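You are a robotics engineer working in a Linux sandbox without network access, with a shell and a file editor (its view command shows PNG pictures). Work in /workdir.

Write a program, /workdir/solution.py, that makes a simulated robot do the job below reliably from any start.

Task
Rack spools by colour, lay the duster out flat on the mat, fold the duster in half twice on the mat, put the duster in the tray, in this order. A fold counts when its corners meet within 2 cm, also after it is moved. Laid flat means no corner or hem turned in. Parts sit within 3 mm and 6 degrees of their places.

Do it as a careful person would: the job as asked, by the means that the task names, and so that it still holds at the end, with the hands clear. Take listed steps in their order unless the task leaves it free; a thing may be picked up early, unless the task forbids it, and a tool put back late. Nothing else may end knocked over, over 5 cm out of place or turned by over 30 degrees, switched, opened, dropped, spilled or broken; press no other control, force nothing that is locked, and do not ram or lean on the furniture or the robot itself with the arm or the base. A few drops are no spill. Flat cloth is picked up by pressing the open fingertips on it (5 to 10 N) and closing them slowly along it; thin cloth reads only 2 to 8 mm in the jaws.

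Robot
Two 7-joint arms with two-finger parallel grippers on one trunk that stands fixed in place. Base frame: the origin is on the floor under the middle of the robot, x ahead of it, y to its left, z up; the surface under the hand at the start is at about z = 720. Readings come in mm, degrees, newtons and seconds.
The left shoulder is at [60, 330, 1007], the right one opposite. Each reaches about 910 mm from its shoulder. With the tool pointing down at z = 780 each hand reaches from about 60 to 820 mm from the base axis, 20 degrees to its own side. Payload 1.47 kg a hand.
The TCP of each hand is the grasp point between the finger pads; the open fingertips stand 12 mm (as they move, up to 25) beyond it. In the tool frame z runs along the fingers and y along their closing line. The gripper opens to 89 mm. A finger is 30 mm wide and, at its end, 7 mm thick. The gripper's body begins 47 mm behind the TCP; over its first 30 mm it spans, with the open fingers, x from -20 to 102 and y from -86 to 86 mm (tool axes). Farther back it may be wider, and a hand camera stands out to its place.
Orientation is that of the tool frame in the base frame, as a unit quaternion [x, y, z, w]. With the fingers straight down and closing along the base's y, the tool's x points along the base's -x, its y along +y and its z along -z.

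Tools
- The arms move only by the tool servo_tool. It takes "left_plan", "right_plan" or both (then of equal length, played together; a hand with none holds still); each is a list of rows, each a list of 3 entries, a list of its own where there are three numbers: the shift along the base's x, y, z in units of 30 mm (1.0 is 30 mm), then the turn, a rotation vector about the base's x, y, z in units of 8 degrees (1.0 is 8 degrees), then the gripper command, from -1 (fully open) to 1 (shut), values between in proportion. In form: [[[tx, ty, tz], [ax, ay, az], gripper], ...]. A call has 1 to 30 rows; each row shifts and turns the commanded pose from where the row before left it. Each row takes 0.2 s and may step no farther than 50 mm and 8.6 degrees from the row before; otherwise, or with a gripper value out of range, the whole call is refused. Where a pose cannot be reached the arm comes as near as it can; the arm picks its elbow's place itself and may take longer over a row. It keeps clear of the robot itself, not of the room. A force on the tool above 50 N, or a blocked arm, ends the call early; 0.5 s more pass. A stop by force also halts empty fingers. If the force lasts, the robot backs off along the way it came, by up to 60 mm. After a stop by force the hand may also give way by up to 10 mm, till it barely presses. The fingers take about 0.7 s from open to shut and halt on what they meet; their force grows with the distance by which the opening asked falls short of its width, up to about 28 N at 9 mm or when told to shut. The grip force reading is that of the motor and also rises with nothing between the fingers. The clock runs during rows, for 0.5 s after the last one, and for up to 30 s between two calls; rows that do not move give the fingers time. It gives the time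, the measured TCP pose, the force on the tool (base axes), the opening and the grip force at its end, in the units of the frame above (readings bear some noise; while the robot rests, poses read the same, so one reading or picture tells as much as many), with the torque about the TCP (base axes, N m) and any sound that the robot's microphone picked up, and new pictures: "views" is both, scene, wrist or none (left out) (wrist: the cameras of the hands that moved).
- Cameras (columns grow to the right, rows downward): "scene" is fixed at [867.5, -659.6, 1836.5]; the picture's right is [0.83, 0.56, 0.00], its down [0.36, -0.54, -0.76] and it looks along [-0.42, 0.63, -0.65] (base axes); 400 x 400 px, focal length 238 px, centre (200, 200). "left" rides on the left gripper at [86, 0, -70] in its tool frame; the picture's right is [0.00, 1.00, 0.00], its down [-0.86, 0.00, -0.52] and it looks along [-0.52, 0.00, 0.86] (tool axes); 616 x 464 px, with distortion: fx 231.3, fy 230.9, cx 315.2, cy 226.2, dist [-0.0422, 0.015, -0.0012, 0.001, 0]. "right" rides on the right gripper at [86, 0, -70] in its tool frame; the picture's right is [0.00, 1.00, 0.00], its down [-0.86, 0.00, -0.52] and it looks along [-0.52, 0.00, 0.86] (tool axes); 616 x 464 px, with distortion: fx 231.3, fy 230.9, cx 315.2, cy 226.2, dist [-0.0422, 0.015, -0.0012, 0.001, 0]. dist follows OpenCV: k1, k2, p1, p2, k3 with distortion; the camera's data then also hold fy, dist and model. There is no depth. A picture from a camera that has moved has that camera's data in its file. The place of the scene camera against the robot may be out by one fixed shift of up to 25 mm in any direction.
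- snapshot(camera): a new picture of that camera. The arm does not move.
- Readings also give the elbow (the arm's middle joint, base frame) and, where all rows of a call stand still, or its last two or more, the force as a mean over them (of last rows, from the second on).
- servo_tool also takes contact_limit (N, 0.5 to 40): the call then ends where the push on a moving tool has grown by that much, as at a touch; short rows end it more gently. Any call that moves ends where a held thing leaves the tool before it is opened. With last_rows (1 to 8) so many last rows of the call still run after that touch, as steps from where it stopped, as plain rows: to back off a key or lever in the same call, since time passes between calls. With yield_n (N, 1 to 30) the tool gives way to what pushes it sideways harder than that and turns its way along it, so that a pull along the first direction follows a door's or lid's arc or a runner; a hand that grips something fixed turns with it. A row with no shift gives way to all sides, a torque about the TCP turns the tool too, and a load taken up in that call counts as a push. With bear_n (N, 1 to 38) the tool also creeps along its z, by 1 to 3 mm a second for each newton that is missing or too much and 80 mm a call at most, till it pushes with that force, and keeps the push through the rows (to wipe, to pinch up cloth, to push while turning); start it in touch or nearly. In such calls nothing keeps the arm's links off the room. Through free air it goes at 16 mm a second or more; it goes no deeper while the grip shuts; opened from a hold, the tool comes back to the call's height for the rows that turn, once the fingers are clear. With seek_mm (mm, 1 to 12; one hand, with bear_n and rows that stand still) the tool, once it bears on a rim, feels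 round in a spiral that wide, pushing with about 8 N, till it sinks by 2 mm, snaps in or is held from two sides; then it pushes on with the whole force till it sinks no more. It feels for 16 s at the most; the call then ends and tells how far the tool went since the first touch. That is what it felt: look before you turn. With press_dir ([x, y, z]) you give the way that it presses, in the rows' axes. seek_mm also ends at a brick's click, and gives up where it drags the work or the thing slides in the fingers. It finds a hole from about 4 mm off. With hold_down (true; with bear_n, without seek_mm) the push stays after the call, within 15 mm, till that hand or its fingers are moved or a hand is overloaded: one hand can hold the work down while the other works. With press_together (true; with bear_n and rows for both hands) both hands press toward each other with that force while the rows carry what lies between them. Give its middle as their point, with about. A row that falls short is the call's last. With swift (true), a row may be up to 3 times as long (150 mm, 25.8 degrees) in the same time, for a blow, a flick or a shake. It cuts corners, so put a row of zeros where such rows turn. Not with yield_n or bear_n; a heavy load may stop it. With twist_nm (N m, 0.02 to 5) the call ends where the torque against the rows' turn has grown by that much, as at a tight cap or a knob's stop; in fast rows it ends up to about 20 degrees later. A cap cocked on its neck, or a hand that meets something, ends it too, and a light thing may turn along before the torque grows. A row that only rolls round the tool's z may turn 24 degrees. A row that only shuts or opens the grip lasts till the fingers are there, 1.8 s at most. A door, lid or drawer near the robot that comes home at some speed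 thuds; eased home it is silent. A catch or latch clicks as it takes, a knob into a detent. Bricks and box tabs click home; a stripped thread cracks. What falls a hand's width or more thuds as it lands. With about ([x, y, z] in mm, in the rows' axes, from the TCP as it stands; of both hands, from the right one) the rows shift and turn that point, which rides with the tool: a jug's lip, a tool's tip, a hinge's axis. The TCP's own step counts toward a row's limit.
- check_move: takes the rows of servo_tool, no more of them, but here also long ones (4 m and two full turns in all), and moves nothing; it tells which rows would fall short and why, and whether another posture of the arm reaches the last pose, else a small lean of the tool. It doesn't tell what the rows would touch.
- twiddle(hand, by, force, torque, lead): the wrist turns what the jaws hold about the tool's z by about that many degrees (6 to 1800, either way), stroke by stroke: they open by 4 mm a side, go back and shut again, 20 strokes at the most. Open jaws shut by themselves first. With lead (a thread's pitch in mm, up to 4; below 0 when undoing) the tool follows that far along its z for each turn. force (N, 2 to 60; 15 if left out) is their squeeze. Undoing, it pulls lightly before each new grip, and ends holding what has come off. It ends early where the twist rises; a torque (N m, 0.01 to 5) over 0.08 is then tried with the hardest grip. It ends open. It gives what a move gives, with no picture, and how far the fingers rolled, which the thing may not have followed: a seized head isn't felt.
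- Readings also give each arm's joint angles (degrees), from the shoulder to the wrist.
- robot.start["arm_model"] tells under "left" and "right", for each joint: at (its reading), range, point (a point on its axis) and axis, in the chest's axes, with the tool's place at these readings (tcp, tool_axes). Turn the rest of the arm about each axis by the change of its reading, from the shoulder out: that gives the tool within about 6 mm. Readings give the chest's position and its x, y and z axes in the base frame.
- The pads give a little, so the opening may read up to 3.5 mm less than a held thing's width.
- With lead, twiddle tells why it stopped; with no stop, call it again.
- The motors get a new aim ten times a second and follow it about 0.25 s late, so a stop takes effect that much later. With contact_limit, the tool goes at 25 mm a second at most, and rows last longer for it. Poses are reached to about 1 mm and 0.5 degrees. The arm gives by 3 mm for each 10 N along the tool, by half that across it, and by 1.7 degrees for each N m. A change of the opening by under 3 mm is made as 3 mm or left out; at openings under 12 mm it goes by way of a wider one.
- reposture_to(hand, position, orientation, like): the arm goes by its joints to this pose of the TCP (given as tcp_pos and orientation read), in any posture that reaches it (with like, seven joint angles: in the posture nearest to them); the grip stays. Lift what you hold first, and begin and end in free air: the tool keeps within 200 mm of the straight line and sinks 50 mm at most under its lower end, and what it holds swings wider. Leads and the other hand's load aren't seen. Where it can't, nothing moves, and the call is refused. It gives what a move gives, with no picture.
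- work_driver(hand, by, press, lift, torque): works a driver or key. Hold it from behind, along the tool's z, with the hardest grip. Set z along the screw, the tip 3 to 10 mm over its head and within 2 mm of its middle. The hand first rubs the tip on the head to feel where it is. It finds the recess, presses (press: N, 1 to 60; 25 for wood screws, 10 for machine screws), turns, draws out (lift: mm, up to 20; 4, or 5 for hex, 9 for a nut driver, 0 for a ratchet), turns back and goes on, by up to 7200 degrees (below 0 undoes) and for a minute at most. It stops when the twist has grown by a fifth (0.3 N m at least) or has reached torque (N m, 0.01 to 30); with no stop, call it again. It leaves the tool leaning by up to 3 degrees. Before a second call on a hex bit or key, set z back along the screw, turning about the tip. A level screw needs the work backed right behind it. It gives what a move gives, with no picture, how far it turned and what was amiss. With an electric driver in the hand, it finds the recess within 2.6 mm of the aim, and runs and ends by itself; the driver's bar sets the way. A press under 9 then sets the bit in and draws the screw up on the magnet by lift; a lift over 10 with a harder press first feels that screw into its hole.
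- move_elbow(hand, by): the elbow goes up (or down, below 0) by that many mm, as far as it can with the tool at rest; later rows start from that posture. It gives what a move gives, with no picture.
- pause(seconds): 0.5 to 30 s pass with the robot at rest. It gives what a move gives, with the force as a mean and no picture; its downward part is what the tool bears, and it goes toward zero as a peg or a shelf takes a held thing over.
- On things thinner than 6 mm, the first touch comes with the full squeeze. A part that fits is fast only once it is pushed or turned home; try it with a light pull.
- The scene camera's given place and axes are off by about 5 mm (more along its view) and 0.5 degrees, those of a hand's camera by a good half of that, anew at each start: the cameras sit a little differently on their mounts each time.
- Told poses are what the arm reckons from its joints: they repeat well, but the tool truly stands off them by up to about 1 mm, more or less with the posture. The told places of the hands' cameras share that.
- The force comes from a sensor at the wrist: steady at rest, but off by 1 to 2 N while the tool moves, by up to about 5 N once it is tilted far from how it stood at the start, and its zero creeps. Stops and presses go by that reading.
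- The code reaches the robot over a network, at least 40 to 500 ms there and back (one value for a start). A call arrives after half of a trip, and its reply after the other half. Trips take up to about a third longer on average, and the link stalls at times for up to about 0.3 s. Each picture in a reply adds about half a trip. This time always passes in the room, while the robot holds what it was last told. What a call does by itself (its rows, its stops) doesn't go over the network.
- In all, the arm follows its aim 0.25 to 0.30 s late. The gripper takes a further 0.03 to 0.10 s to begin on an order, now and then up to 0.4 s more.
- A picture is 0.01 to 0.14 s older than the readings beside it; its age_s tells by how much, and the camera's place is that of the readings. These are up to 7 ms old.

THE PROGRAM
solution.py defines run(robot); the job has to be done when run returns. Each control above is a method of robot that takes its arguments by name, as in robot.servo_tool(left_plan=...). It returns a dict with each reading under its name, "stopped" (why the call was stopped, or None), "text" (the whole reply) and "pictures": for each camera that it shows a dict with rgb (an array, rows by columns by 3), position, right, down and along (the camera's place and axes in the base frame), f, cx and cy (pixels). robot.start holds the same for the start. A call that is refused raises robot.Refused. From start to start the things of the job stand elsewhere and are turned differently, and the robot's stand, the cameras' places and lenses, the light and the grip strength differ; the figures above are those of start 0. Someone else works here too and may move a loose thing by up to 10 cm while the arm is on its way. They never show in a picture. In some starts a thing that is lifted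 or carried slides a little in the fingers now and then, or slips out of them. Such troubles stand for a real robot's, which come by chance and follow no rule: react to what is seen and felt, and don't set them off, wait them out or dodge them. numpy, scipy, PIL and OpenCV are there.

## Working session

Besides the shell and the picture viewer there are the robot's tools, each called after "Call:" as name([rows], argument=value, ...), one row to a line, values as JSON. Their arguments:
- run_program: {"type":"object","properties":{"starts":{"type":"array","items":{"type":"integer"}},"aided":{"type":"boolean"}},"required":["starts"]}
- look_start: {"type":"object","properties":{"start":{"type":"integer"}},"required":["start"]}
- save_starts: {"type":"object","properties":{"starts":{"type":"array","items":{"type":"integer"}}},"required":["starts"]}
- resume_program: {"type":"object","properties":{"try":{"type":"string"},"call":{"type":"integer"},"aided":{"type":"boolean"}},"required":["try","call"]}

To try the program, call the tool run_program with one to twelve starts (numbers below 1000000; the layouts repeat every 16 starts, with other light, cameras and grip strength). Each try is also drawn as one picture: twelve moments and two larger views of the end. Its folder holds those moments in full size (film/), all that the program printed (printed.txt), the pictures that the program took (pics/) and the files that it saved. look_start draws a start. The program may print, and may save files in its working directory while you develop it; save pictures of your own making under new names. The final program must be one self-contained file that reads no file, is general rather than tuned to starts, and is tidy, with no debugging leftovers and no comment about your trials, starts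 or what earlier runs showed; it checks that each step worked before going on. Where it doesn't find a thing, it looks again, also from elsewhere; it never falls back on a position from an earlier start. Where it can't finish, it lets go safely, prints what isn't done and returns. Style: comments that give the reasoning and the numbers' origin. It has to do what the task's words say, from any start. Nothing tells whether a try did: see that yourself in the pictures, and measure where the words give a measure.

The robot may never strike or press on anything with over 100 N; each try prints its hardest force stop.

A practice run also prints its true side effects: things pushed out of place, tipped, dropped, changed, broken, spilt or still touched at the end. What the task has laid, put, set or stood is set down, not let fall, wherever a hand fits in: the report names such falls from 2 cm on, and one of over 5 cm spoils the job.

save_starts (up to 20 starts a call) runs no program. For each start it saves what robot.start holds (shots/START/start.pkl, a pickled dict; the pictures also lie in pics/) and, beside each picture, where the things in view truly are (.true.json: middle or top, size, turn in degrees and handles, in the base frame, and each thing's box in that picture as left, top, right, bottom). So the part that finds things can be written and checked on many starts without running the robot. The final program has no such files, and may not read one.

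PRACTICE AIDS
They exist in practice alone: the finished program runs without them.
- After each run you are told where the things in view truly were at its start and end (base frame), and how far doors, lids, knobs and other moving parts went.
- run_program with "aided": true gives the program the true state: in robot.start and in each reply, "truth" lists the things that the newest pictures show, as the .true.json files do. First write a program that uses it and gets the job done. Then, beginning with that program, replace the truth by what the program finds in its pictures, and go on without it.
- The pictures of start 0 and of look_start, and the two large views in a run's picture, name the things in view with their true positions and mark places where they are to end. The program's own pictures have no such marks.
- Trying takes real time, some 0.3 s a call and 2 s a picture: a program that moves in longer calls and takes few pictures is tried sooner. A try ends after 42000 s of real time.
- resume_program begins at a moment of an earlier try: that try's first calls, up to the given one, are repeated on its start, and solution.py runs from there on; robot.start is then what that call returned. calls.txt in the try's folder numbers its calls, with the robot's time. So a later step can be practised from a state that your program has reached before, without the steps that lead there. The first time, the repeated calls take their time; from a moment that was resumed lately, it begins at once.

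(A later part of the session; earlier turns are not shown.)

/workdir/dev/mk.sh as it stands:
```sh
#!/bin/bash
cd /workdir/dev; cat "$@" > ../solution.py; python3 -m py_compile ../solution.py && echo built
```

```bash
cd /workdir; ls; ls src dev; cat mk.sh; wc -l src/*; cat src/a_core.py
```

```text
__pycache__
dev
mk.sh
pics
runs
shots
solution.py
src
start0
dev:
base.py
crop.py
e1.py
e13.py
e14.py
e15.py
e16.py
e17.py
e18.py
e19.py
e2.py
e20.py
e21.py
e22.py
e3.py
e4.py
e5.py
e6.py
e7.py
e8.py
e9.py
lg.sh
mk.sh
mont.py
off.py
prim.py
r.sh
seq.sh
t1.py
t2.py
t3.py
t4.py
t5.py
t6.py
t7.py
t8.py
top.py
v
vis.py
zoom.py

src:
a_core.py
b_see.py
c_bench.py
c_cloth.py
d_spool.py
r1.py
r2.py
r3.py
r4.py
r5.py
z_dev.py
#!/bin/bash
cd /workdir/src; cat a_core.py b_see.py $(ls c_*.py d_*.py e_*.py 2>/dev/null) z_dev.py "$@" > ../solution.py; python3 -m py_compile ../solution.py && echo built
  198 src/a_core.py
  153 src/b_see.py
   90 src/c_bench.py
  303 src/c_cloth.py
  395 src/d_spool.py
   23 src/r1.py
   25 src/r2.py
   11 src/r3.py
    8 src/r4.py
   24 src/r5.py
   72 src/z_dev.py
 1302 total
from itertools import combinations, product

import numpy as np
import cv2
from scipy.optimize import least_squares, linear_sum_assignment
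from scipy.spatial.transform import Rotation as Rot

L, R = HANDS = ("left", "right")
SIDE = {L: 1.0, R: -1.0}
OTHER = {L: R, R: L}
SHOULDER = {L: np.array([60.0, 330.0, 1007.0]), R: np.array([60.0, -330.0, 1007.0])}
DOWN = Rot.from_quat([0, 1, 0, 0])
OPEN = 89.0
TABLE_Z = 720.0
MAT_Z = 723.0
SQUARE = np.array([[-1.0, -1.0], [1.0, -1.0], [1.0, 1.0], [-1.0, 1.0]])


class Trouble(Exception):
    """A step did not work out; the caller lets go, looks again and decides anew."""


def V(*a):
    return np.array(a, float)


def norm(v):
    return float(np.linalg.norm(v))


def unit(v):
    return np.asarray(v, float) / (norm(v) + 1e-12)


def perp(v):
    return V(-v[1], v[0])


def heading(v):
    return float(np.degrees(np.arctan2(v[1], v[0])))


def direction(deg):
    return V(np.cos(np.radians(deg)), np.sin(np.radians(deg)))


def wrap(deg):
    return (deg + 180) % 360 - 180


def attitude(yaw, lean=(0, 0)):
    """Tool orientation. yaw: the heading the hand camera looks to. lean: the way (xy) and degrees the fingertips swing out."""
    return Rot.from_rotvec([lean[1], -lean[0], 0], degrees=True) * Rot.from_euler("z", yaw, degrees=True) * DOWN


def azimuth(h, p):
    return heading(np.asarray(p[:2]) - SHOULDER[h][:2])


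def wind(h, yaw, p):
    """The yaw's value within the one turn that the last joint allows; its stop lies where the camera faces the shoulder."""
    return azimuth(h, p) + (yaw - azimuth(h, p)) % 360 - (0 if h == L else 360)


def yaw_room(h, yaw, p):
    """Degrees left between this (wound) yaw and the last joint's nearer stop."""
    rel = (yaw - azimuth(h, p)) * SIDE[h]
    return min(rel, 360 - rel) - 5


def stretch_of(h, p, lean):
    """Shoulder to wrist, mm. The wrist lies 247 mm up the tool and 76 mm toward the shoulder; 648 is the arm's full stretch."""
    z = attitude(0, lean).apply([0, 0, 1])
    w = np.asarray(p, float) - 247 * z - SHOULDER[h]
    return norm(w - 76 * unit(w - (w @ z) * z))


def lean_for(h, p, along=None, base=(0, 0), limit=628):
    """The least outward lean (only along the given line, if any) that brings p within reach."""
    out = unit(np.asarray(p[:2], float) - SHOULDER[h][:2])
    if along is not None:
        out = along * np.sign(along @ out)
    for a in range(0, 81, 2):
        lean = base + out * a
        if stretch_of(h, p, lean) <= limit:
            break
    return lean


def tip_length(w):
    """How far the fingertips stand beyond the TCP; the linkage swings them forward as they shut."""
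    return float(np.interp(w, [0, 36, 50, 70, 84, 89], [26, 25, 23.5, 19.7, 15, 12]))


def tips_at(xy, z, yaw, lean, w):
    """The aim that puts the middle of the fingertips over xy and their lowest edge at z."""
    ax = attitude(yaw, lean).as_matrix()
    tip = ax[:, 2] * tip_length(w)
    low = abs(ax[2, 0]) * 15 + abs(ax[2, 1]) * (w / 2 + 7)
    return dict(p=V(xy[0] - tip[0], xy[1] - tip[1], z + low - tip[2]), yaw=yaw, lean=V(*lean), w=w)


class Arms:
    """Moves the hands through lists of aims, and keeps the newest readings and pictures."""

    def __init__(self, robot):
        self.robot = robot
        self.last = robot.pause(seconds=0.5)
        self.pictures = dict(robot.start["pictures"])
        self.mount = {h: np.zeros(6) for h in HANDS}
        self.asked = {h: 0.0 if self.gap(h) < 12 else self.gap(h) for h in HANDS}

    def view(self, h):
        return View(self.pictures[h], self.mount[h])

    def pos(self, h):
        return V(*self.last[h + "_tcp_pos"])

    def rot(self, h):
        return Rot.from_quat(self.last[h + "_orientation"])

    def gap(self, h):
        return self.last[h + "_grip_width"]

    def force(self, h):
        return V(*self.last[h + "_ft_force"])

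    def tips(self, h):
        return self.pos(h) + self.rot(h).apply([0, 0, tip_length(self.gap(h))])

    def yaw_lean(self, h):
        z = self.rot(h).apply([0, 0, 1])
        lean = unit(z[:2]) * np.degrees(np.arccos(np.clip(-z[2], -1, 1)))
        yaw = heading((attitude(0, lean) * DOWN.inv()).inv().apply(self.rot(h).apply([-1, 0, 0])))
        by_joint = azimuth(h, self.pos(h)) + (180 + self.last[h + "_joint angles"][6]) * SIDE[h]
        return by_joint + wrap(yaw - by_joint), lean

    def call(self, name, **kw):
        reply = getattr(self.robot, name)(**kw)
        self.pictures.update(reply.get("pictures") or {})
        if name not in ("snapshot", "check_move"):
            self.last = reply
        return reply

    def rows(self, legs, step, turn):
        """A leg maps hands to aims: p (place), z (height), d (shift), yaw, lean, w (opening); "rows" and "step" slow it."""
        hands = [h for h in HANDS if any(h in leg for leg in legs)]
        now = {h: np.r_[self.pos(h), self.yaw_lean(h)[0], self.yaw_lean(h)[1], self.asked[h]] for h in hands}
        rows = {h: [] for h in hands}
        for leg in legs:
            goal, n = {}, leg.get("rows", 1)
            for h in hands:
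                g, aim = now[h].copy(), leg.get(h, {})
                g[:3] = aim.get("p", g[:3]) + aim.get("d", 0)
                g[2], g[3], g[4:6], g[6] = aim.get("z", g[2]), aim.get("yaw", g[3]), aim.get("lean", g[4:6]), aim.get("w", g[6])
                e = g - now[h]
                n = max(n, int(np.ceil(norm(e[:3]) / leg.get("step", step))), int(np.ceil((abs(e[3]) + norm(e[4:6])) / turn)))
                goal[h] = g
            for h in hands:
                path = np.linspace(now[h], goal[h], n + 1)
                for a, b in zip(path, path[1:]):
                    spin = (attitude(b[3], b[4:6]) * attitude(a[3], a[4:6]).inv()).as_rotvec(degrees=True)
                    rows[h].append([((b - a)[:3] / 30).tolist(), (spin / 8).tolist(), float(np.clip(1 - 2 * b[6] / OPEN, -1, 1))])
            now = goal
        return rows

    def move(self, *legs, step=40.0, turn=8.0, views="none", may_stop=False, **options):
        """Plays the legs. A stop or a pose out of reach raises Trouble, unless a stop is what the move is for."""
        rows = self.rows(legs, step, turn)
        total = len(next(iter(rows.values())))
        for i in range(0, total, 30):
            plan = {h + "_plan": rows[h][i:i + 30] for h in rows}
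            reply = self.call("servo_tool", views=views if i + 30 >= total else "none", **plan, **options)
            short = "out of reach" in reply["text"]
            for h in rows:
                self.asked[h] = (1 - plan[h + "_plan"][-1][2]) * OPEN / 2
                if (short or reply["stopped"]) and abs(self.asked[h] - self.gap(h)) > 8 and self.asked[h] > 0:
                    self.asked[h] = self.gap(h) if self.gap(h) > 12 else 0.0
            if short or (reply["stopped"] and not may_stop):
                raise Trouble(reply["stopped"] or "out of reach")
            if reply["stopped"]:
                break
        return reply

    def travel(self, *legs, **options):
        """A quick move through free air; the still row at its end stops it from cutting the corner."""
        return self.move(*legs, {h: {} for h in HANDS if any(h in leg for leg in legs)}, step=100, turn=22, swift=True, **options)

    def tidy(self, h):
        """In high, free air: brings an elbow that has drifted aside back up, as it would run the first joint into its stop at far reach."""
        joints = self.last[h + "_joint angles"]
        if abs(joints[2]) > 60:
            like = [-SIDE[h] * azimuth(h, self.pos(h)), 10, 0, 100, 0, 75, joints[6]]
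            try:
                self.call("reposture_to", hand=h, position=self.pos(h).tolist(), orientation=self.rot(h).as_quat().tolist(), like=like)
            except self.robot.Refused:
                pass
            log("   tidy", h, joints, self.last[h + "_joint angles"])  # dev
```

```bash
cd /workdir; cat src/b_see.py src/c_bench.py
```

```text
def level(xy, z):
    xy = np.asarray(xy, float)
    return np.concatenate([xy, np.full(xy.shape[:-1] + (1,), z)], -1)


class View:
    """One picture with its camera: maps between pixels and the base frame."""

    def __init__(self, pic, mount=(0, 0, 0, 0, 0, 0)):
        """mount: how far the camera sits off its told place, in its own axes: three shifts (mm), three turns (degrees)."""
        self.rgb = np.asarray(pic["rgb"])
        told = np.array([pic["right"], pic["down"], pic["along"]], float)
        self.eye = V(*pic["position"]) + V(*mount[:3]) @ told
        self.axes = Rot.from_rotvec(mount[3:], degrees=True).as_matrix().T @ told
        self.K = np.array([[pic["f"], 0, pic["cx"] - 0.5], [0, pic.get("fy", pic["f"]), pic["cy"] - 0.5], [0, 0, 1.0]])
        self.dist = np.array(pic.get("dist", np.zeros(5)), float)

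    def pixels(self, pts):
        q = (np.asarray(pts, float) - self.eye) @ self.axes.T
        depth = np.maximum(q[..., 2], 1e-6)
        x, y = q[..., 0] / depth, q[..., 1] / depth
        outside = x * x + y * y > 4.0
        x, y = np.where(outside, 3.0, x), np.where(outside, 3.0, y)
        r2 = x * x + y * y
        k1, k2, p1, p2, k3 = self.dist
        k = 1 + r2 * (k1 + r2 * (k2 + r2 * k3))
        u = x * k + 2 * p1 * x * y + p2 * (r2 + 2 * x * x)
        v = y * k + p1 * (r2 + 2 * y * y) + 2 * p2 * x * y
        return np.stack([self.K[0, 0] * u + self.K[0, 2], self.K[1, 1] * v + self.K[1, 2]], -1)

    def rays(self, px):
        n = cv2.undistortPointsIter(np.asarray(px, float).reshape(-1, 1, 2), self.K, self.dist, None, None, (3, 20, 1e-9)).reshape(-1, 2)
        return np.c_[n, np.ones(len(n))] @ self.axes

    def on_plane(self, px, z):
        d = self.rays(px)
        return self.eye + d * ((z - self.eye[2]) / d[:, 2])[:, None]

    def sample(self, pts):
        """The colours at these points of the room (an array of rows by columns by 3), and which of them the picture shows."""
        px = self.pixels(pts).astype(np.float32)
        return cv2.remap(self.rgb, px, None, cv2.INTER_CUBIC), cv2.remap(self.clear(), px, None, cv2.INTER_LINEAR) == 255

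    def clear(self):
        """Pixels that the hand's own open fingers and body leave free."""
        v, u = np.indices(self.rgb.shape[:2])
        du, dv = abs(u - self.K[0, 2]), v - self.K[1, 2]
        return ((dv < 35) | ((du < 66) & (dv < 170))).astype(np.uint8) * 255


class Plan:
    """A grid on a level z, rows along x and columns along y, onto which pictures are redrawn as seen from straight above."""

    def __init__(self, centre, half, z, scale=1.0):
        half = np.broadcast_to(half, 2)
        self.z, self.scale = z, scale
        self.origin = np.asarray(centre[:2], float) - half
        self.xy = np.stack(np.meshgrid(*[self.origin[i] + scale * np.arange(int(2 * half[i] / scale) + 1) for i in (0, 1)], indexing="ij"), -1)

    def draw(self, view):
        """The picture on this grid, and where it shows anything."""
        return view.sample(level(self.xy, self.z))

    def mm(self, col_row):
        return self.origin + self.scale * np.asarray(col_row, float)[..., ::-1]

    def cell(self, xy):
        return ((np.asarray(xy, float)[..., :2] - self.origin) / self.scale)[..., ::-1]


def yellowness(rgb):
    c = rgb.astype(np.float32) + 4
    return (c[..., 0] + c[..., 1] - 2 * c[..., 2]) / c.sum(-1)


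def largest(mask):
    n, label, stats, _ = cv2.connectedComponentsWithStats(mask.astype(np.uint8))
    return label == 1 + np.argmax(stats[1:, 4]) if n > 1 else mask


class Outline:
    """The duster's shape on the table, from one or two pictures."""

    def __init__(self, views, mat, z=724.5):
        self.plan = plan = Plan(mat[:2] + V(0, 170), (320, 440), z)
        votes, seen = 0, 0
        for view in views:
            rgb, clear = plan.draw(view)
            soft = cv2.GaussianBlur(rgb, (0, 0), 1.0)
            votes = votes + (clear & (yellowness(soft) > 0.28) & (soft[..., 1] > 0.62 * soft[..., 0]))
            seen = seen + clear.astype(int)
        mask = cv2.morphologyEx(((votes == seen) & (seen > 0)).astype(np.uint8), cv2.MORPH_OPEN, np.ones((3, 3)))
        rims = cv2.findContours(mask, cv2.RETR_EXTERNAL, cv2.CHAIN_APPROX_NONE)[0]
        if not rims or max(map(cv2.contourArea, rims)) < 3000:
            raise Trouble("the duster is not in view")
        rim = max(rims, key=cv2.contourArea)
        self.mask = cv2.drawContours(np.zeros_like(mask), [rim], -1, 1, -1)
        self.area = float(self.mask.sum())
        self.centre = plan.xy[self.mask > 0].mean(0)
        self.depth = cv2.distanceTransform(self.mask, cv2.DIST_L2, 5)
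        self.rim = plan.mm(rim[:, 0])
        self.polygon = plan.mm(cv2.approxPolyDP(rim, 6.0, True)[:, 0])
        if cv2.contourArea(self.polygon.astype(np.float32), True) < 0:
            self.polygon = self.polygon[::-1]

    def inside(self, xy):
        """How far a point lies within the outline, 0 if outside."""
        c, r = np.round(self.plan.cell(xy)).astype(int)
        return float(self.depth[r, c]) if 0 <= r < self.depth.shape[0] and 0 <= c < self.depth.shape[1] else 0.0

    def wedge(self, tip, radius=40):
        """The way into the cloth from a point of the rim, and the angle that the cloth fills there."""
        pts = self.plan.xy[self.mask > 0]
        near = pts[np.linalg.norm(pts - tip, axis=1) < radius]
        return unit(near.mean(0) - tip), len(near) / (np.pi * radius ** 2) * 360

    def corners(self):
        """The four rim points that span the most: near right, far right, far left, near left."""
        hull = cv2.approxPolyDP(cv2.convexHull(self.rim.astype(np.float32)), 1.5, True)[:, 0].astype(float)
        quads = hull[np.array(list(combinations(range(len(hull)), 4)))]
        d1, d2 = quads[:, 2] - quads[:, 0], quads[:, 3] - quads[:, 1]
        quad = quads[np.argmax(abs(d1[:, 0] * d2[:, 1] - d1[:, 1] * d2[:, 0]))]
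        quad = quad[np.argsort([heading(c - quad.mean(0)) for c in quad])]
        return np.roll(quad, -np.argmax([np.sum(np.roll(quad, -k, 0) * SQUARE) for k in range(4)]), 0)

    def best_corner(self, cost=lambda c: 0):
        """The rim point most like a true corner: square close up and farther in, and standing well out. With the way in from it."""
        def fault(c):
            return abs(self.wedge(c, 12)[1] - 97) + abs(self.wedge(c, 26)[1] - 88) - 0.25 * norm(c - self.centre) + cost(c)
        rough = min(self.polygon, key=fault)
        inward = self.wedge(rough, 26)[0]
        return min(self.rim[np.linalg.norm(self.rim - rough, axis=1) < 8], key=lambda c: c @ inward), inward

    def frame(self):
        """Where the straight lines along the four sides cross, and how far the rim falls short of each crossing and each side."""
        quad, lines, dents = self.corners(), [], []
        for a, b in zip(quad, np.roll(quad, -1, 0)):
            u = unit(b - a)
            along, inward = (self.rim - a) @ u, (self.rim - a) @ perp(u)
            side = (along > 12) & (along < norm(b - a) - 12) & (abs(inward) < 45)
            if side.sum() < 20:
                return quad, np.full(4, 99.0), np.full(4, 99.0)
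            keep = side
            for _ in range(4):
                line = np.polyfit(along[keep], inward[keep], 1)
                off = inward - np.polyval(line, along)
                keep = side & (off < np.percentile(off[side], 60) + 0.5)
            lines.append((a + perp(u) * line[1], u + perp(u) * line[0]))
            dents.append(off[side].max())
        quad = np.array([p + d * np.linalg.solve(np.c_[d, -e], q - p)[0] for (p, d), (q, e) in zip(lines, np.roll(lines, 1, 0))])
        return quad, np.linalg.norm(self.rim - quad[:, None], axis=2).min(1), np.array(dents)


RIM_Z = MAT_Z - 1.5


def blueness(rgb):
    c = rgb.astype(np.float32) + 4
    return (c[..., 2] - c[..., 0]) / c.sum(-1)


def rough_mat(views):
    """The big blue square on the table: x, y, turn and half side, good to some millimetres. None if it isn't seen whole."""
    plan = Plan((600, 0), (400, 700), MAT_Z, 3.0)
    mask = np.zeros(plan.xy.shape[:2], bool)
    for view in views:
        rgb, clear = plan.draw(view)
        blue = cv2.GaussianBlur(blueness(rgb), (0, 0), 1.0)
        mask |= clear & (blue > np.median(blue[clear]) + 0.08) & (rgb[..., 1] > rgb[..., 0])
    mask = cv2.morphologyEx(mask.astype(np.uint8), cv2.MORPH_OPEN, np.ones((9, 9)))
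    for rim in sorted(cv2.findContours(mask, cv2.RETR_EXTERNAL, cv2.CHAIN_APPROX_NONE)[0], key=cv2.contourArea, reverse=True):
        centre, size, turn = cv2.minAreaRect(plan.mm(rim[:, 0]).astype(np.float32))
        if 300 < min(size) and max(size) < 1.1 * min(size) and 9 * cv2.contourArea(rim) > 0.7 * size[0] * size[1]:
            return V(*centre, (turn + 45) % 90 - 45, np.mean(size) / 2)
    return None


def mat_edges(view, mat):
    """Pixels on the mat's four sides, with the side's number. Mat and table differ most in red."""
    across = np.arange(-14, 14.1, 0.5)
    found = []
    for side in range(4):
        out = direction(mat[2] + 90 * side)
        xy = mat[:2] + np.arange(15 - mat[3], mat[3] - 14, 10)[:, None, None] * perp(out) + (mat[3] + across)[:, None] * out
        rgb, clear = view.sample(level(xy, RIM_Z))
        red = cv2.blur(rgb[..., 0].astype(np.float32), (3, 1))
        for i in np.flatnonzero(clear.all(1)):
            k = 8 + np.argmax(red[i, 12:-4] - red[i, 4:-12])
            inner, outer = rgb[i, k - 8:k - 5].mean(0), rgb[i, k + 6:k + 9].mean(0)
            if outer[0] > 1.4 * inner[0] and blueness(inner) > blueness(outer) + 0.08 and yellowness(outer) < 0.2:
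                share = np.clip((red[i, k - 6:k + 7] - inner[0]) / (outer[0] - inner[0]), 0, 1)
                found.append((*view.pixels(level(xy[i, k] + out * 0.5 * (6.5 - share.sum()), RIM_Z)), side))
    return np.array(found).reshape(-1, 3)


def fit_mounts(shots, mat):
    """The two cameras' mounts and the mat that make its sides fall together in all pictures. shots: (hand, picture)."""
    edges = [mat_edges(View(pic), mat) for _, pic in shots]

    def misses(q):
        out = [q[:12] / np.tile([3, 3, 3, 0.4, 0.4, 0.4], 2)]
        for (h, pic), e in zip(shots, edges):
            if len(e):
                xy = View(pic, q[:12].reshape(2, 6)[HANDS.index(h)]).on_plane(e[:, :2], RIM_Z)[:, :2]
                out.append(np.sum((xy - q[12:14]) * direction(q[14] + 90 * e[:, 2]).T, 1) - q[15])
        return np.concatenate(out)
    fit = least_squares(misses, np.r_[np.zeros(12), mat], loss="soft_l1", f_scale=0.7, diff_step=1e-4)
    miss = abs(fit.fun[12:])
    log("calibration", np.round(fit.x, 2).tolist(), [len(e) for e in edges], np.percentile(miss, [50, 90]).round(2))  # dev
    if len(miss) < 200 or np.median(miss) > 1.0:
        raise Trouble("the mat's sides do not agree between the pictures")
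    return dict(zip(HANDS, fit.x[:12].reshape(2, 6))), fit.x[12:]


def look_from(arms, places):
    """places: hand -> (x, y, z, yaw). The still rows let the arm come to rest, as a picture is older than its pose."""
    aims = {}
    for h, (*p, yaw) in places.items():
        room = np.clip((yaw - azimuth(h, p)) * SIDE[h], 20, 340)
        aims[h] = dict(p=V(*p), yaw=azimuth(h, p) + room * SIDE[h], lean=lean_for(h, p), w=OPEN)
    arms.travel(aims, {h: {} for h in aims} | {"rows": 4}, views="wrist")
    for h in places:
        if places[h][2] > 990:
            arms.tidy(h)
    return [arms.view(h) for h in places]


def find_mat(arms):
    """Finds the mat and, from its sides as seen from three ways and heights, how the hand cameras truly sit."""
    for x, y in ((480, 0), (520, 200), (520, -200)):
        mat = rough_mat(look_from(arms, {h: (x, y + 200 * SIDE[h], 1130, 0) for h in HANDS}))
        if mat is not None:
            break
    else:
        raise Trouble("no mat is in sight")
    shots = [(h, arms.pictures[h]) for h in HANDS]
    for ahead, aside, z, yaw in ((10, 160, 1000, 170), (-30, 130, 880, 270)):
        look_from(arms, {h: (mat[0] + ahead, mat[1] + aside * SIDE[h], z, yaw * SIDE[h]) for h in HANDS})
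        shots += [(h, arms.pictures[h]) for h in HANDS]
    arms.mount, mat = fit_mounts(shots, mat)
    return mat
```

```bash
cd /workdir; head -c 28000 src/c_cloth.py
```

```text
# The duster's hems, long and short, as the cameras see them when it lies flat.
HEMS = np.array([291.0, 273.0])


class Duster:
    def __init__(self, arms, mat):
        self.arms, self.mat = arms, V(*mat[:2])

    def held(self, h):
        return self.arms.gap(h) > 1.5

    def rise(self, *hands):
        low = {h: dict(z=835) for h in hands if self.arms.pos(h)[2] < 825}
        if low:
            self.arms.move(low)

    def survey(self, tag=""):
        self.rise(L, R)
        views = look_from(self.arms, {h: (*(self.mat + V(-45, 130 * SIDE[h])), 1070, 25 * SIDE[h]) for h in HANDS})
        o = Outline(views, self.mat)
        say_cloth("LOOK " + tag, o)  # dev
        return o

    def pinch(self, spots, w, z=MAT_Z + 1, tries=3):
        """spots: hand -> (xy, yaw, way to move on after a miss)."""
        arms = self.arms
        spots = dict(spots)
        for k in range(tries):
            def aim(h, height):
                xy, yaw, onward = spots[h]
                xy = xy + onward * k
                return tips_at(xy, height, yaw, lean_for(h, V(*xy, 750), along=direction(yaw), limit=634), w)
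            if k == 0:
                arms.travel({h: aim(h, z + 90) for h in spots})
            else:
                arms.move({h: dict(d=V(0, 0, 15)) for h in spots}, {h: dict(w=w) for h in spots}, may_stop=True)
            arms.move({h: aim(h, z + 25) for h in spots}, {h: aim(h, z + 1) for h in spots} | {"step": 8})
            arms.move({h: {} for h in spots} | {"rows": 3}, bear_n=7)
            arms.move({h: {} for h in spots}, {h: dict(w=18) for h in spots} | {"rows": 3}, {h: dict(w=0) for h in spots}, bear_n=7, may_stop=True)
            say(f"pinch w{w}", spots)  # dev
            spots = {h: s for h, s in spots.items() if not self.held(h)}
            if not spots:
                return
            w = min(w + 5, 84)
        raise Trouble("the fingers found no cloth")

    def carry(self, *legs, **options):
        hands = [h for h in HANDS if any(h in leg for leg in legs) and self.held(h)]
        self.arms.move(*legs, **options)
        if any(self.arms.gap(h) < 0.8 for h in hands):
            raise Trouble("the duster slipped")

    def hold_at(self, h, xy, height, yaw):
        """The aim for shut fingertips at this height over the mat, leaning only as far as the reach needs."""
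        lean = lean_for(h, V(*xy, MAT_Z + height + 26))
        return dict(tips_at(xy, MAT_Z + height, yaw, lean, 0))

    def let_go(self, hands=HANDS, away=(0, 0)):
        self.arms.move({h: dict(w=40) for h in hands}, {h: {} for h in hands}, {h: dict(d=V(*away, 40)) for h in hands} | {"step": 15},
                       {h: dict(d=V(0, 0, 50)) for h in hands}, may_stop=True)

    @staticmethod
    def arc(length):
        """(run, height) points that lay a hanging length down so that its end trails and nothing piles up."""
        return [(length * (np.sin(a) + 0.06 * a), 5 + length * np.cos(a) * (1 - 0.25 * np.sin(2 * a))) for a in np.radians(np.arange(0, 91, 15))]

    def tauten(self, most, back):
        """Draws the hands apart until the cloth pulls, then gives some slack again."""
        arms = self.arms
        u = unit((arms.tips(L) - arms.tips(R)) * [1, 1, 0])
        self.carry({h: dict(d=u * SIDE[h] * most / 2) for h in HANDS} | {"step": 2.5}, contact_limit=2.5, may_stop=True)
        say("taut", HANDS)  # dev
        self.carry({h: dict(d=-u * SIDE[h] * back / 2) for h in HANDS})
        return norm((arms.tips(L) - arms.tips(R))[:2])

    def glance(self, h, tag=""):
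        """The outline as one hand sees it while the other keeps hold."""
        self.rise(h)
        p = V(*(self.mat + V(-70, 70 * SIDE[h])), 1030)
        self.arms.travel({h: dict(p=p, yaw=0, lean=lean_for(h, p), w=OPEN)}, {h: {}, "rows": 2}, views="wrist")
        o = Outline([self.arms.view(h)], self.mat)
        say_cloth(tag, o)  # dev
        return o

    def drag(self, strokes, force=3.0):
        """strokes: hand -> (from, to, yaw). Shut fingertips press lightly and take the top layer along; they slip once it is taut."""
        def aim(h, end, height):
            a, b, yaw = strokes[h]
            far = max((a, b), key=lambda q: norm(q - SHOULDER[h][:2]))
            return tips_at((a, b)[end], MAT_Z + height, yaw, lean_for(h, V(*far, 750), limit=632), 0)
        self.arms.travel({h: aim(h, 0, 90) for h in strokes})
        self.arms.move({h: aim(h, 0, 25) for h in strokes}, {h: aim(h, 0, 2) for h in strokes} | {"step": 8})
        self.arms.move({h: {} for h in strokes} | {"rows": 3}, {h: dict(d=V(*(s[1] - s[0]), 0)) for h, s in strokes.items()} | {"step": 5}, bear_n=force, contact_limit=12, may_stop=True)
        say("drag", strokes)  # dev
        self.arms.move({h: dict(d=V(0, 0, 90)) for h in strokes})

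    def park(self, h):
        self.rise(h)
        p = V(self.mat[0] - 120, SIDE[h] * max(SIDE[h] * self.mat[1] + 400, 250), 1000)
        self.arms.travel({h: dict(p=p, yaw=90 * SIDE[h], lean=(0, 0), w=OPEN)})

    def find_corner(self):
        """Searches the bench for the duster, then looks from straight above for a corner that the left hand reaches."""
        self.park(R)
        self.rise(L)
        for place in ((-60, 230), (-60, 0), (-60, 400), (80, 120)):
            try:
                o = Outline(look_from(self.arms, {L: (*(self.mat + place), 1100, 20)}), self.mat, TABLE_Z + 2)
                height = 930 if o.area < 35000 else 1040
                o = Outline(look_from(self.arms, {L: (*(o.centre + 60 * direction(90)), height, 90)}), self.mat, TABLE_Z + 2)
            except Trouble:
                continue
            tip, inward = o.best_corner(lambda c: max(norm(c - SHOULDER[L][:2]) - 720, 0))
            say_cloth(f"corner {tip.round()} out {heading(-inward):.0f}", o)  # dev
            return tip, inward
        raise Trouble("the duster is not in sight")

    def trail(self, tip, inward):
        """Hangs the duster from the left hand by one tip and trails it over the mat; gives the far tip, which then is a corner."""
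        arms, mat = self.arms, self.mat
        spot = tip + inward * 21
        yaw = max((wind(L, heading(inward * s), spot) for s in (1, -1)), key=lambda y: yaw_room(L, y, spot) + (y > 180) * 40)
        self.pinch({L: (spot, yaw, inward * 6)}, 40, z=MAT_Z + 1 if max(abs(spot - mat)) < 185 else TABLE_Z + 1)
        start = mat + V(-70, -100)
        lay_yaw = 270 if yaw > 150 else 90
        self.carry({L: dict(z=800), "step": 20}, {L: self.hold_at(L, spot * 0.6 + mat * 0.4, 300, yaw)},
                   {L: self.hold_at(L, start + V(0, 40), 420, lay_yaw)})
        self.carry(*[{L: self.hold_at(L, start + V(0, run), height, lay_yaw)} for run, height in self.arc(350)], step=30)
        o = self.glance(R, "trail")
        held = arms.tips(L)[:2]
        tip = max(o.polygon, key=lambda c: norm(c - held) - 0.3 * max(o.wedge(c, 25)[1], 100))
        say(f"tip {tip.round()} angle {o.wedge(tip)[1]:.0f} length {norm(tip - held):.0f}")  # dev
        return tip, o.wedge(tip)[0], lay_yaw

    def take_apex(self):
        """Two corners lie on each other at the doubled duster's apex: slides the upper one out and pinches it alone. Gives the yaw."""
        o = self.glance(R, "triangle")
        apex = first = o.rim[np.argmax(o.rim[:, 0])]
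        way = o.wedge(apex, 70)[0]
        for k in range(4):
            self.drag({R: (apex + way * 95, apex + way * (25 if k == 0 else 45), 0)})
            o = self.glance(R, "drawn")
            apex = o.rim[np.argmax(o.rim @ -way)]
            say(f"advance {(first - apex) @ way:.0f}")  # dev
            if (first - apex) @ way > 14 or k > 1:
                inward = o.wedge(apex)[0]
                spot = apex + inward * 41
                yaw = wind(R, heading(-perp(inward)), spot)
                self.pinch({R: (spot, yaw, inward * 4)}, 48)
                # One doubled layer reads under 3 mm in the jaws.
                if self.arms.gap(R) < 3.3 or k == 3:
                    return yaw
                self.unpinch([R])

    def open_up(self):
        arms, mat = self.arms, self.mat
        tip, inward = self.find_corner()
        for _ in range(3):
            tip, inward, left_yaw = self.trail(tip, inward)
            if norm(tip - arms.tips(L)[:2]) > 275:
                break
            self.let_go([L])
            self.park(R)
        else:
            raise Trouble("the duster stays bunched")
        spot = tip + inward * 22
        self.pinch({R: (spot, wind(R, heading(-inward), spot), inward * 8)}, 56)
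        span = norm((arms.tips(L) - arms.tips(R))[:2]) - 15
        yaw = {L: left_yaw, R: -90}
        def both(x, height):
            return {h: self.hold_at(h, mat + V(x, 35 + SIDE[h] * span / 2), height, yaw[h]) for h in HANDS}
        self.carry({h: dict(d=V(0, -SIDE[h] * 7, 40)) for h in HANDS} | {"step": 20}, both(0, 240), step=30)
        span = self.tauten(max(400 - span, 20), 25)
        self.carry(*[both(80 - run, height) for run, height in self.arc(195)], step=30)
        self.let_go([R])

        yaw[R] = self.take_apex()
        edge = (arms.tips(L) - arms.tips(R))[:2]
        middle = (arms.tips(L) + arms.tips(R))[:2] / 2
        span, turn = norm(edge) - 10, 90 - heading(edge)
        def both(xy, height, part, up):
            across = direction(90 - turn * (1 - part))
            at = {h: xy + across * SIDE[h] * span / 2 for h in HANDS}
            base = {L: -perp(across) * 60 * up, R: across * 45 * up}
            yaws = {L: yaw[L] + turn * part, R: yaw[R] + turn * part + 45 * up}
            z = {L: MAT_Z + height, R: MAT_Z + height - 25 * up}
            return {h: tips_at(at[h], z[h], yaws[h], lean_for(h, V(*at[h], z[h] + 26), base=base[h]), 0) for h in HANDS}
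        start = mat + V(-130, 15)
        start[0] = max(start[0], 440)
        self.carry(both(middle, 60, 0, 0.1) | {"step": 20}, both((middle + start) / 2, 200, 0.5, 0.6), both(start + V(40, 0), 310, 1, 1), step=30)
        span = self.tauten(max(280 - span, 20), 10)
        arms.call("snapshot", camera="scene"); say_cloth("hanging")  # dev
        self.carry(*[both(start + V(run, 0), height + 10, 1, height / 270) for run, height in self.arc(255)], step=30)
        self.carry({L: dict(z=arms.pos(L)[2] - 12), R: dict(d=V(-9, 9, -12)), "step": 6})
        self.unpinch(HANDS, 50)

    def unpinch(self, hands, w=56, shift=0):
        """Opens the fingers while they press on the mat, so that they draw the pinched ridge flat again."""
        arms = self.arms
        arms.move({h: {} for h in hands} | {"rows": 3}, bear_n=5)
        say("bear", hands)  # dev
        arms.move({h: dict(w=36, d=shift * 0.6 + V(0, 0, -2.2)) for h in hands} | {"rows": 4}, {h: dict(w=w, d=shift * 0.4 + V(0, 0, -2.3)) for h in hands} | {"rows": 3}, may_stop=True)
        say("unpinch", hands)  # dev
        arms.move({h: dict(d=V(0, 0, 90)) for h in hands}, may_stop=True)

    def smooth(self):
        """Strokes the corners out to their places until the duster lies flat in the mat's middle. Gives its corners, or None."""
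        done = []
        for k in range(7):
            o = self.survey(f"smooth {k}")
            q, gaps, dents = o.frame()
            sides = np.linalg.norm(q - np.roll(q, -1, 0), axis=1)
            hems = HEMS if sides[0] + sides[2] > sides[1] + sides[3] else HEMS[::-1]
            goal = self.mat + V(0, 12) + SQUARE * (hems / 2 + 2)
            off = goal.mean(0) - q.mean(0)
            placed = max(abs(q - self.mat).max(0)) < 176 and norm(off) < 25 and off[1] < 15
            fault = max(gaps.max() - 2, dents.max(), (np.tile(hems, 2) - sides).max() / 2)
            say(f"sides {sides.round()} gaps {gaps.round()} dents {dents.round()} off {off.round()} fault {fault:.1f}")  # dev
            if placed and fault < 4 + 0.5 * k:
                return q
            if o.area < 0.72 * HEMS.prod() or k == 6:
                break
            tips = o.corners()
            if k > 0 and dents.max() > 8 and done[-1] != "roll":
                self.roll(o, tips, np.argmax(dents))
                done.append("roll")
                continue
            if norm(off) > 25 and not done:
                pair = (0, 3) if off[0] < 0 else (1, 2)
            else:
                pairs = [p for p in ((0, 2), (1, 3), (0, 3), (1, 2)) if [p] != done[-1:]]
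                pair = max(pairs, key=lambda p: norm(goal[p[0]] - goal[p[1]]) - norm(tips[p[0]] - tips[p[1]]) + 0.3 * sum(norm(goal[i] - tips[i]) for i in p))
            say(f"pair {pair}")  # dev
            done.append(pair)
            self.drag_both([(tips[i] + o.wedge(tips[i])[0] * 22, goal[i] - SQUARE[i] * 15.5) for i in pair])
        return None

    def drag_both(self, strokes):
        right, left = sorted(strokes, key=lambda s: s[0][1])
        if min(left[end][1] - right[end][1] for end in (0, 1)) < 180:
            raise Trouble("the hands have no room side by side")
        self.drag({h: (a, b, azimuth(h, a) + SIDE[h] * 25) for h, (a, b) in ((L, left), (R, right))})

    def roll(self, o, tips, side):
        """Frees a hem that is turned under: pressing over the flap holds it to the mat while the upper layer is drawn off it."""
        a, b = tips[side], tips[(side + 1) % 4]
        u = unit(b - a)
        along, inward = (o.rim - a) @ u, (o.rim - a) @ perp(u)
        deepest = o.rim[np.argmax(inward * (along > 20) * (along < norm(b - a) - 20) * (inward < 60))]
        say(f"roll side {side} at {deepest.round()}")  # dev
        if side % 2:
            spots = [a + u * 30 + perp(u) * 20, b - u * 30 + perp(u) * 20]
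            near = np.argmin([norm(s - deepest) for s in spots])
            spots[near] += u * np.clip((deepest - spots[near]) @ u, -30, 30)
        else:
            spots = [deepest + perp(u) * 14, deepest + perp(u) * (o.area / norm(b - a) - 35)]
        self.drag_both([(s, s + perp(u) * 40) for s in spots])

    def sweep_off(self, h, way):
        """Lets go of a crease and slides off it, so that the fingers take no cloth up with them."""
        self.arms.move({h: dict(w=30)}, {h: {}}, {h: dict(d=V(*(way * 35), 0))}, {h: dict(d=V(0, 0, 80))}, step=15, may_stop=True)

    def fold_twice(self, q):
        arms = self.arms
        u = unit(q[1] - q[0] + q[2] - q[3])
        middles = {L: (q[2] + q[3]) / 2, R: (q[0] + q[1]) / 2}
        v = unit(middles[L] - middles[R])
        half = (q[1] - q[0] + q[2] - q[3]) @ u / 4 + 2.5
        spots = {h: middles[h] - v * SIDE[h] * 14 for h in HANDS}
        yaw = {h: wind(h, heading(-perp(u) * SIDE[h]), spots[h]) for h in HANDS}
        self.pinch({h: (spots[h], yaw[h], -v * SIDE[h] * 2) for h in HANDS}, 48)

        def both(run, height):
            return {h: self.hold_at(h, spots[h] + u * run, height, yaw[h]) for h in HANDS}
        self.carry(both(0, half - 28), both(40, half - 13), step=20)
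        angles = np.radians(np.arange(15, 91, 15))
        self.carry(*[both(40 - (half - 23) * np.sin(a) - 25 * a, 8 + (half - 23) * np.cos(a)) for a in angles], step=20)
        self.sweep_off(L, -u)
        o = self.glance(L, "fold 1")

        radius = norm(spots[L] - spots[R]) / 2 + 2
        centre = arms.tips(R)[:2] + v * radius
        turn = []
        for deg in range(15, 181, 15):
            c, s = direction(deg)
            turn.append({R: self.hold_at(R, centre + radius * (u * s * np.cos(np.radians(25)) - v * c), 8 + radius * s * np.sin(np.radians(25)), yaw[R] + deg)})
        self.park(L)
        self.carry(*turn, step=20, turn=6)
        self.sweep_off(R, -u)

    def put_aside(self):
        """After trouble: lays what the hands still hold on the mat and lets go."""
        arms = self.arms
        for h in HANDS:
            try:
                if self.held(h) and arms.asked[h] == 0:
                    xy = self.mat + np.clip(arms.tips(h)[:2] - self.mat, -120, 120)
                    arms.move({h: self.hold_at(h, xy, 25, arms.yaw_lean(h)[0])}, step=20, may_stop=True)
                self.let_go([h])
            except Trouble:
                pass
```

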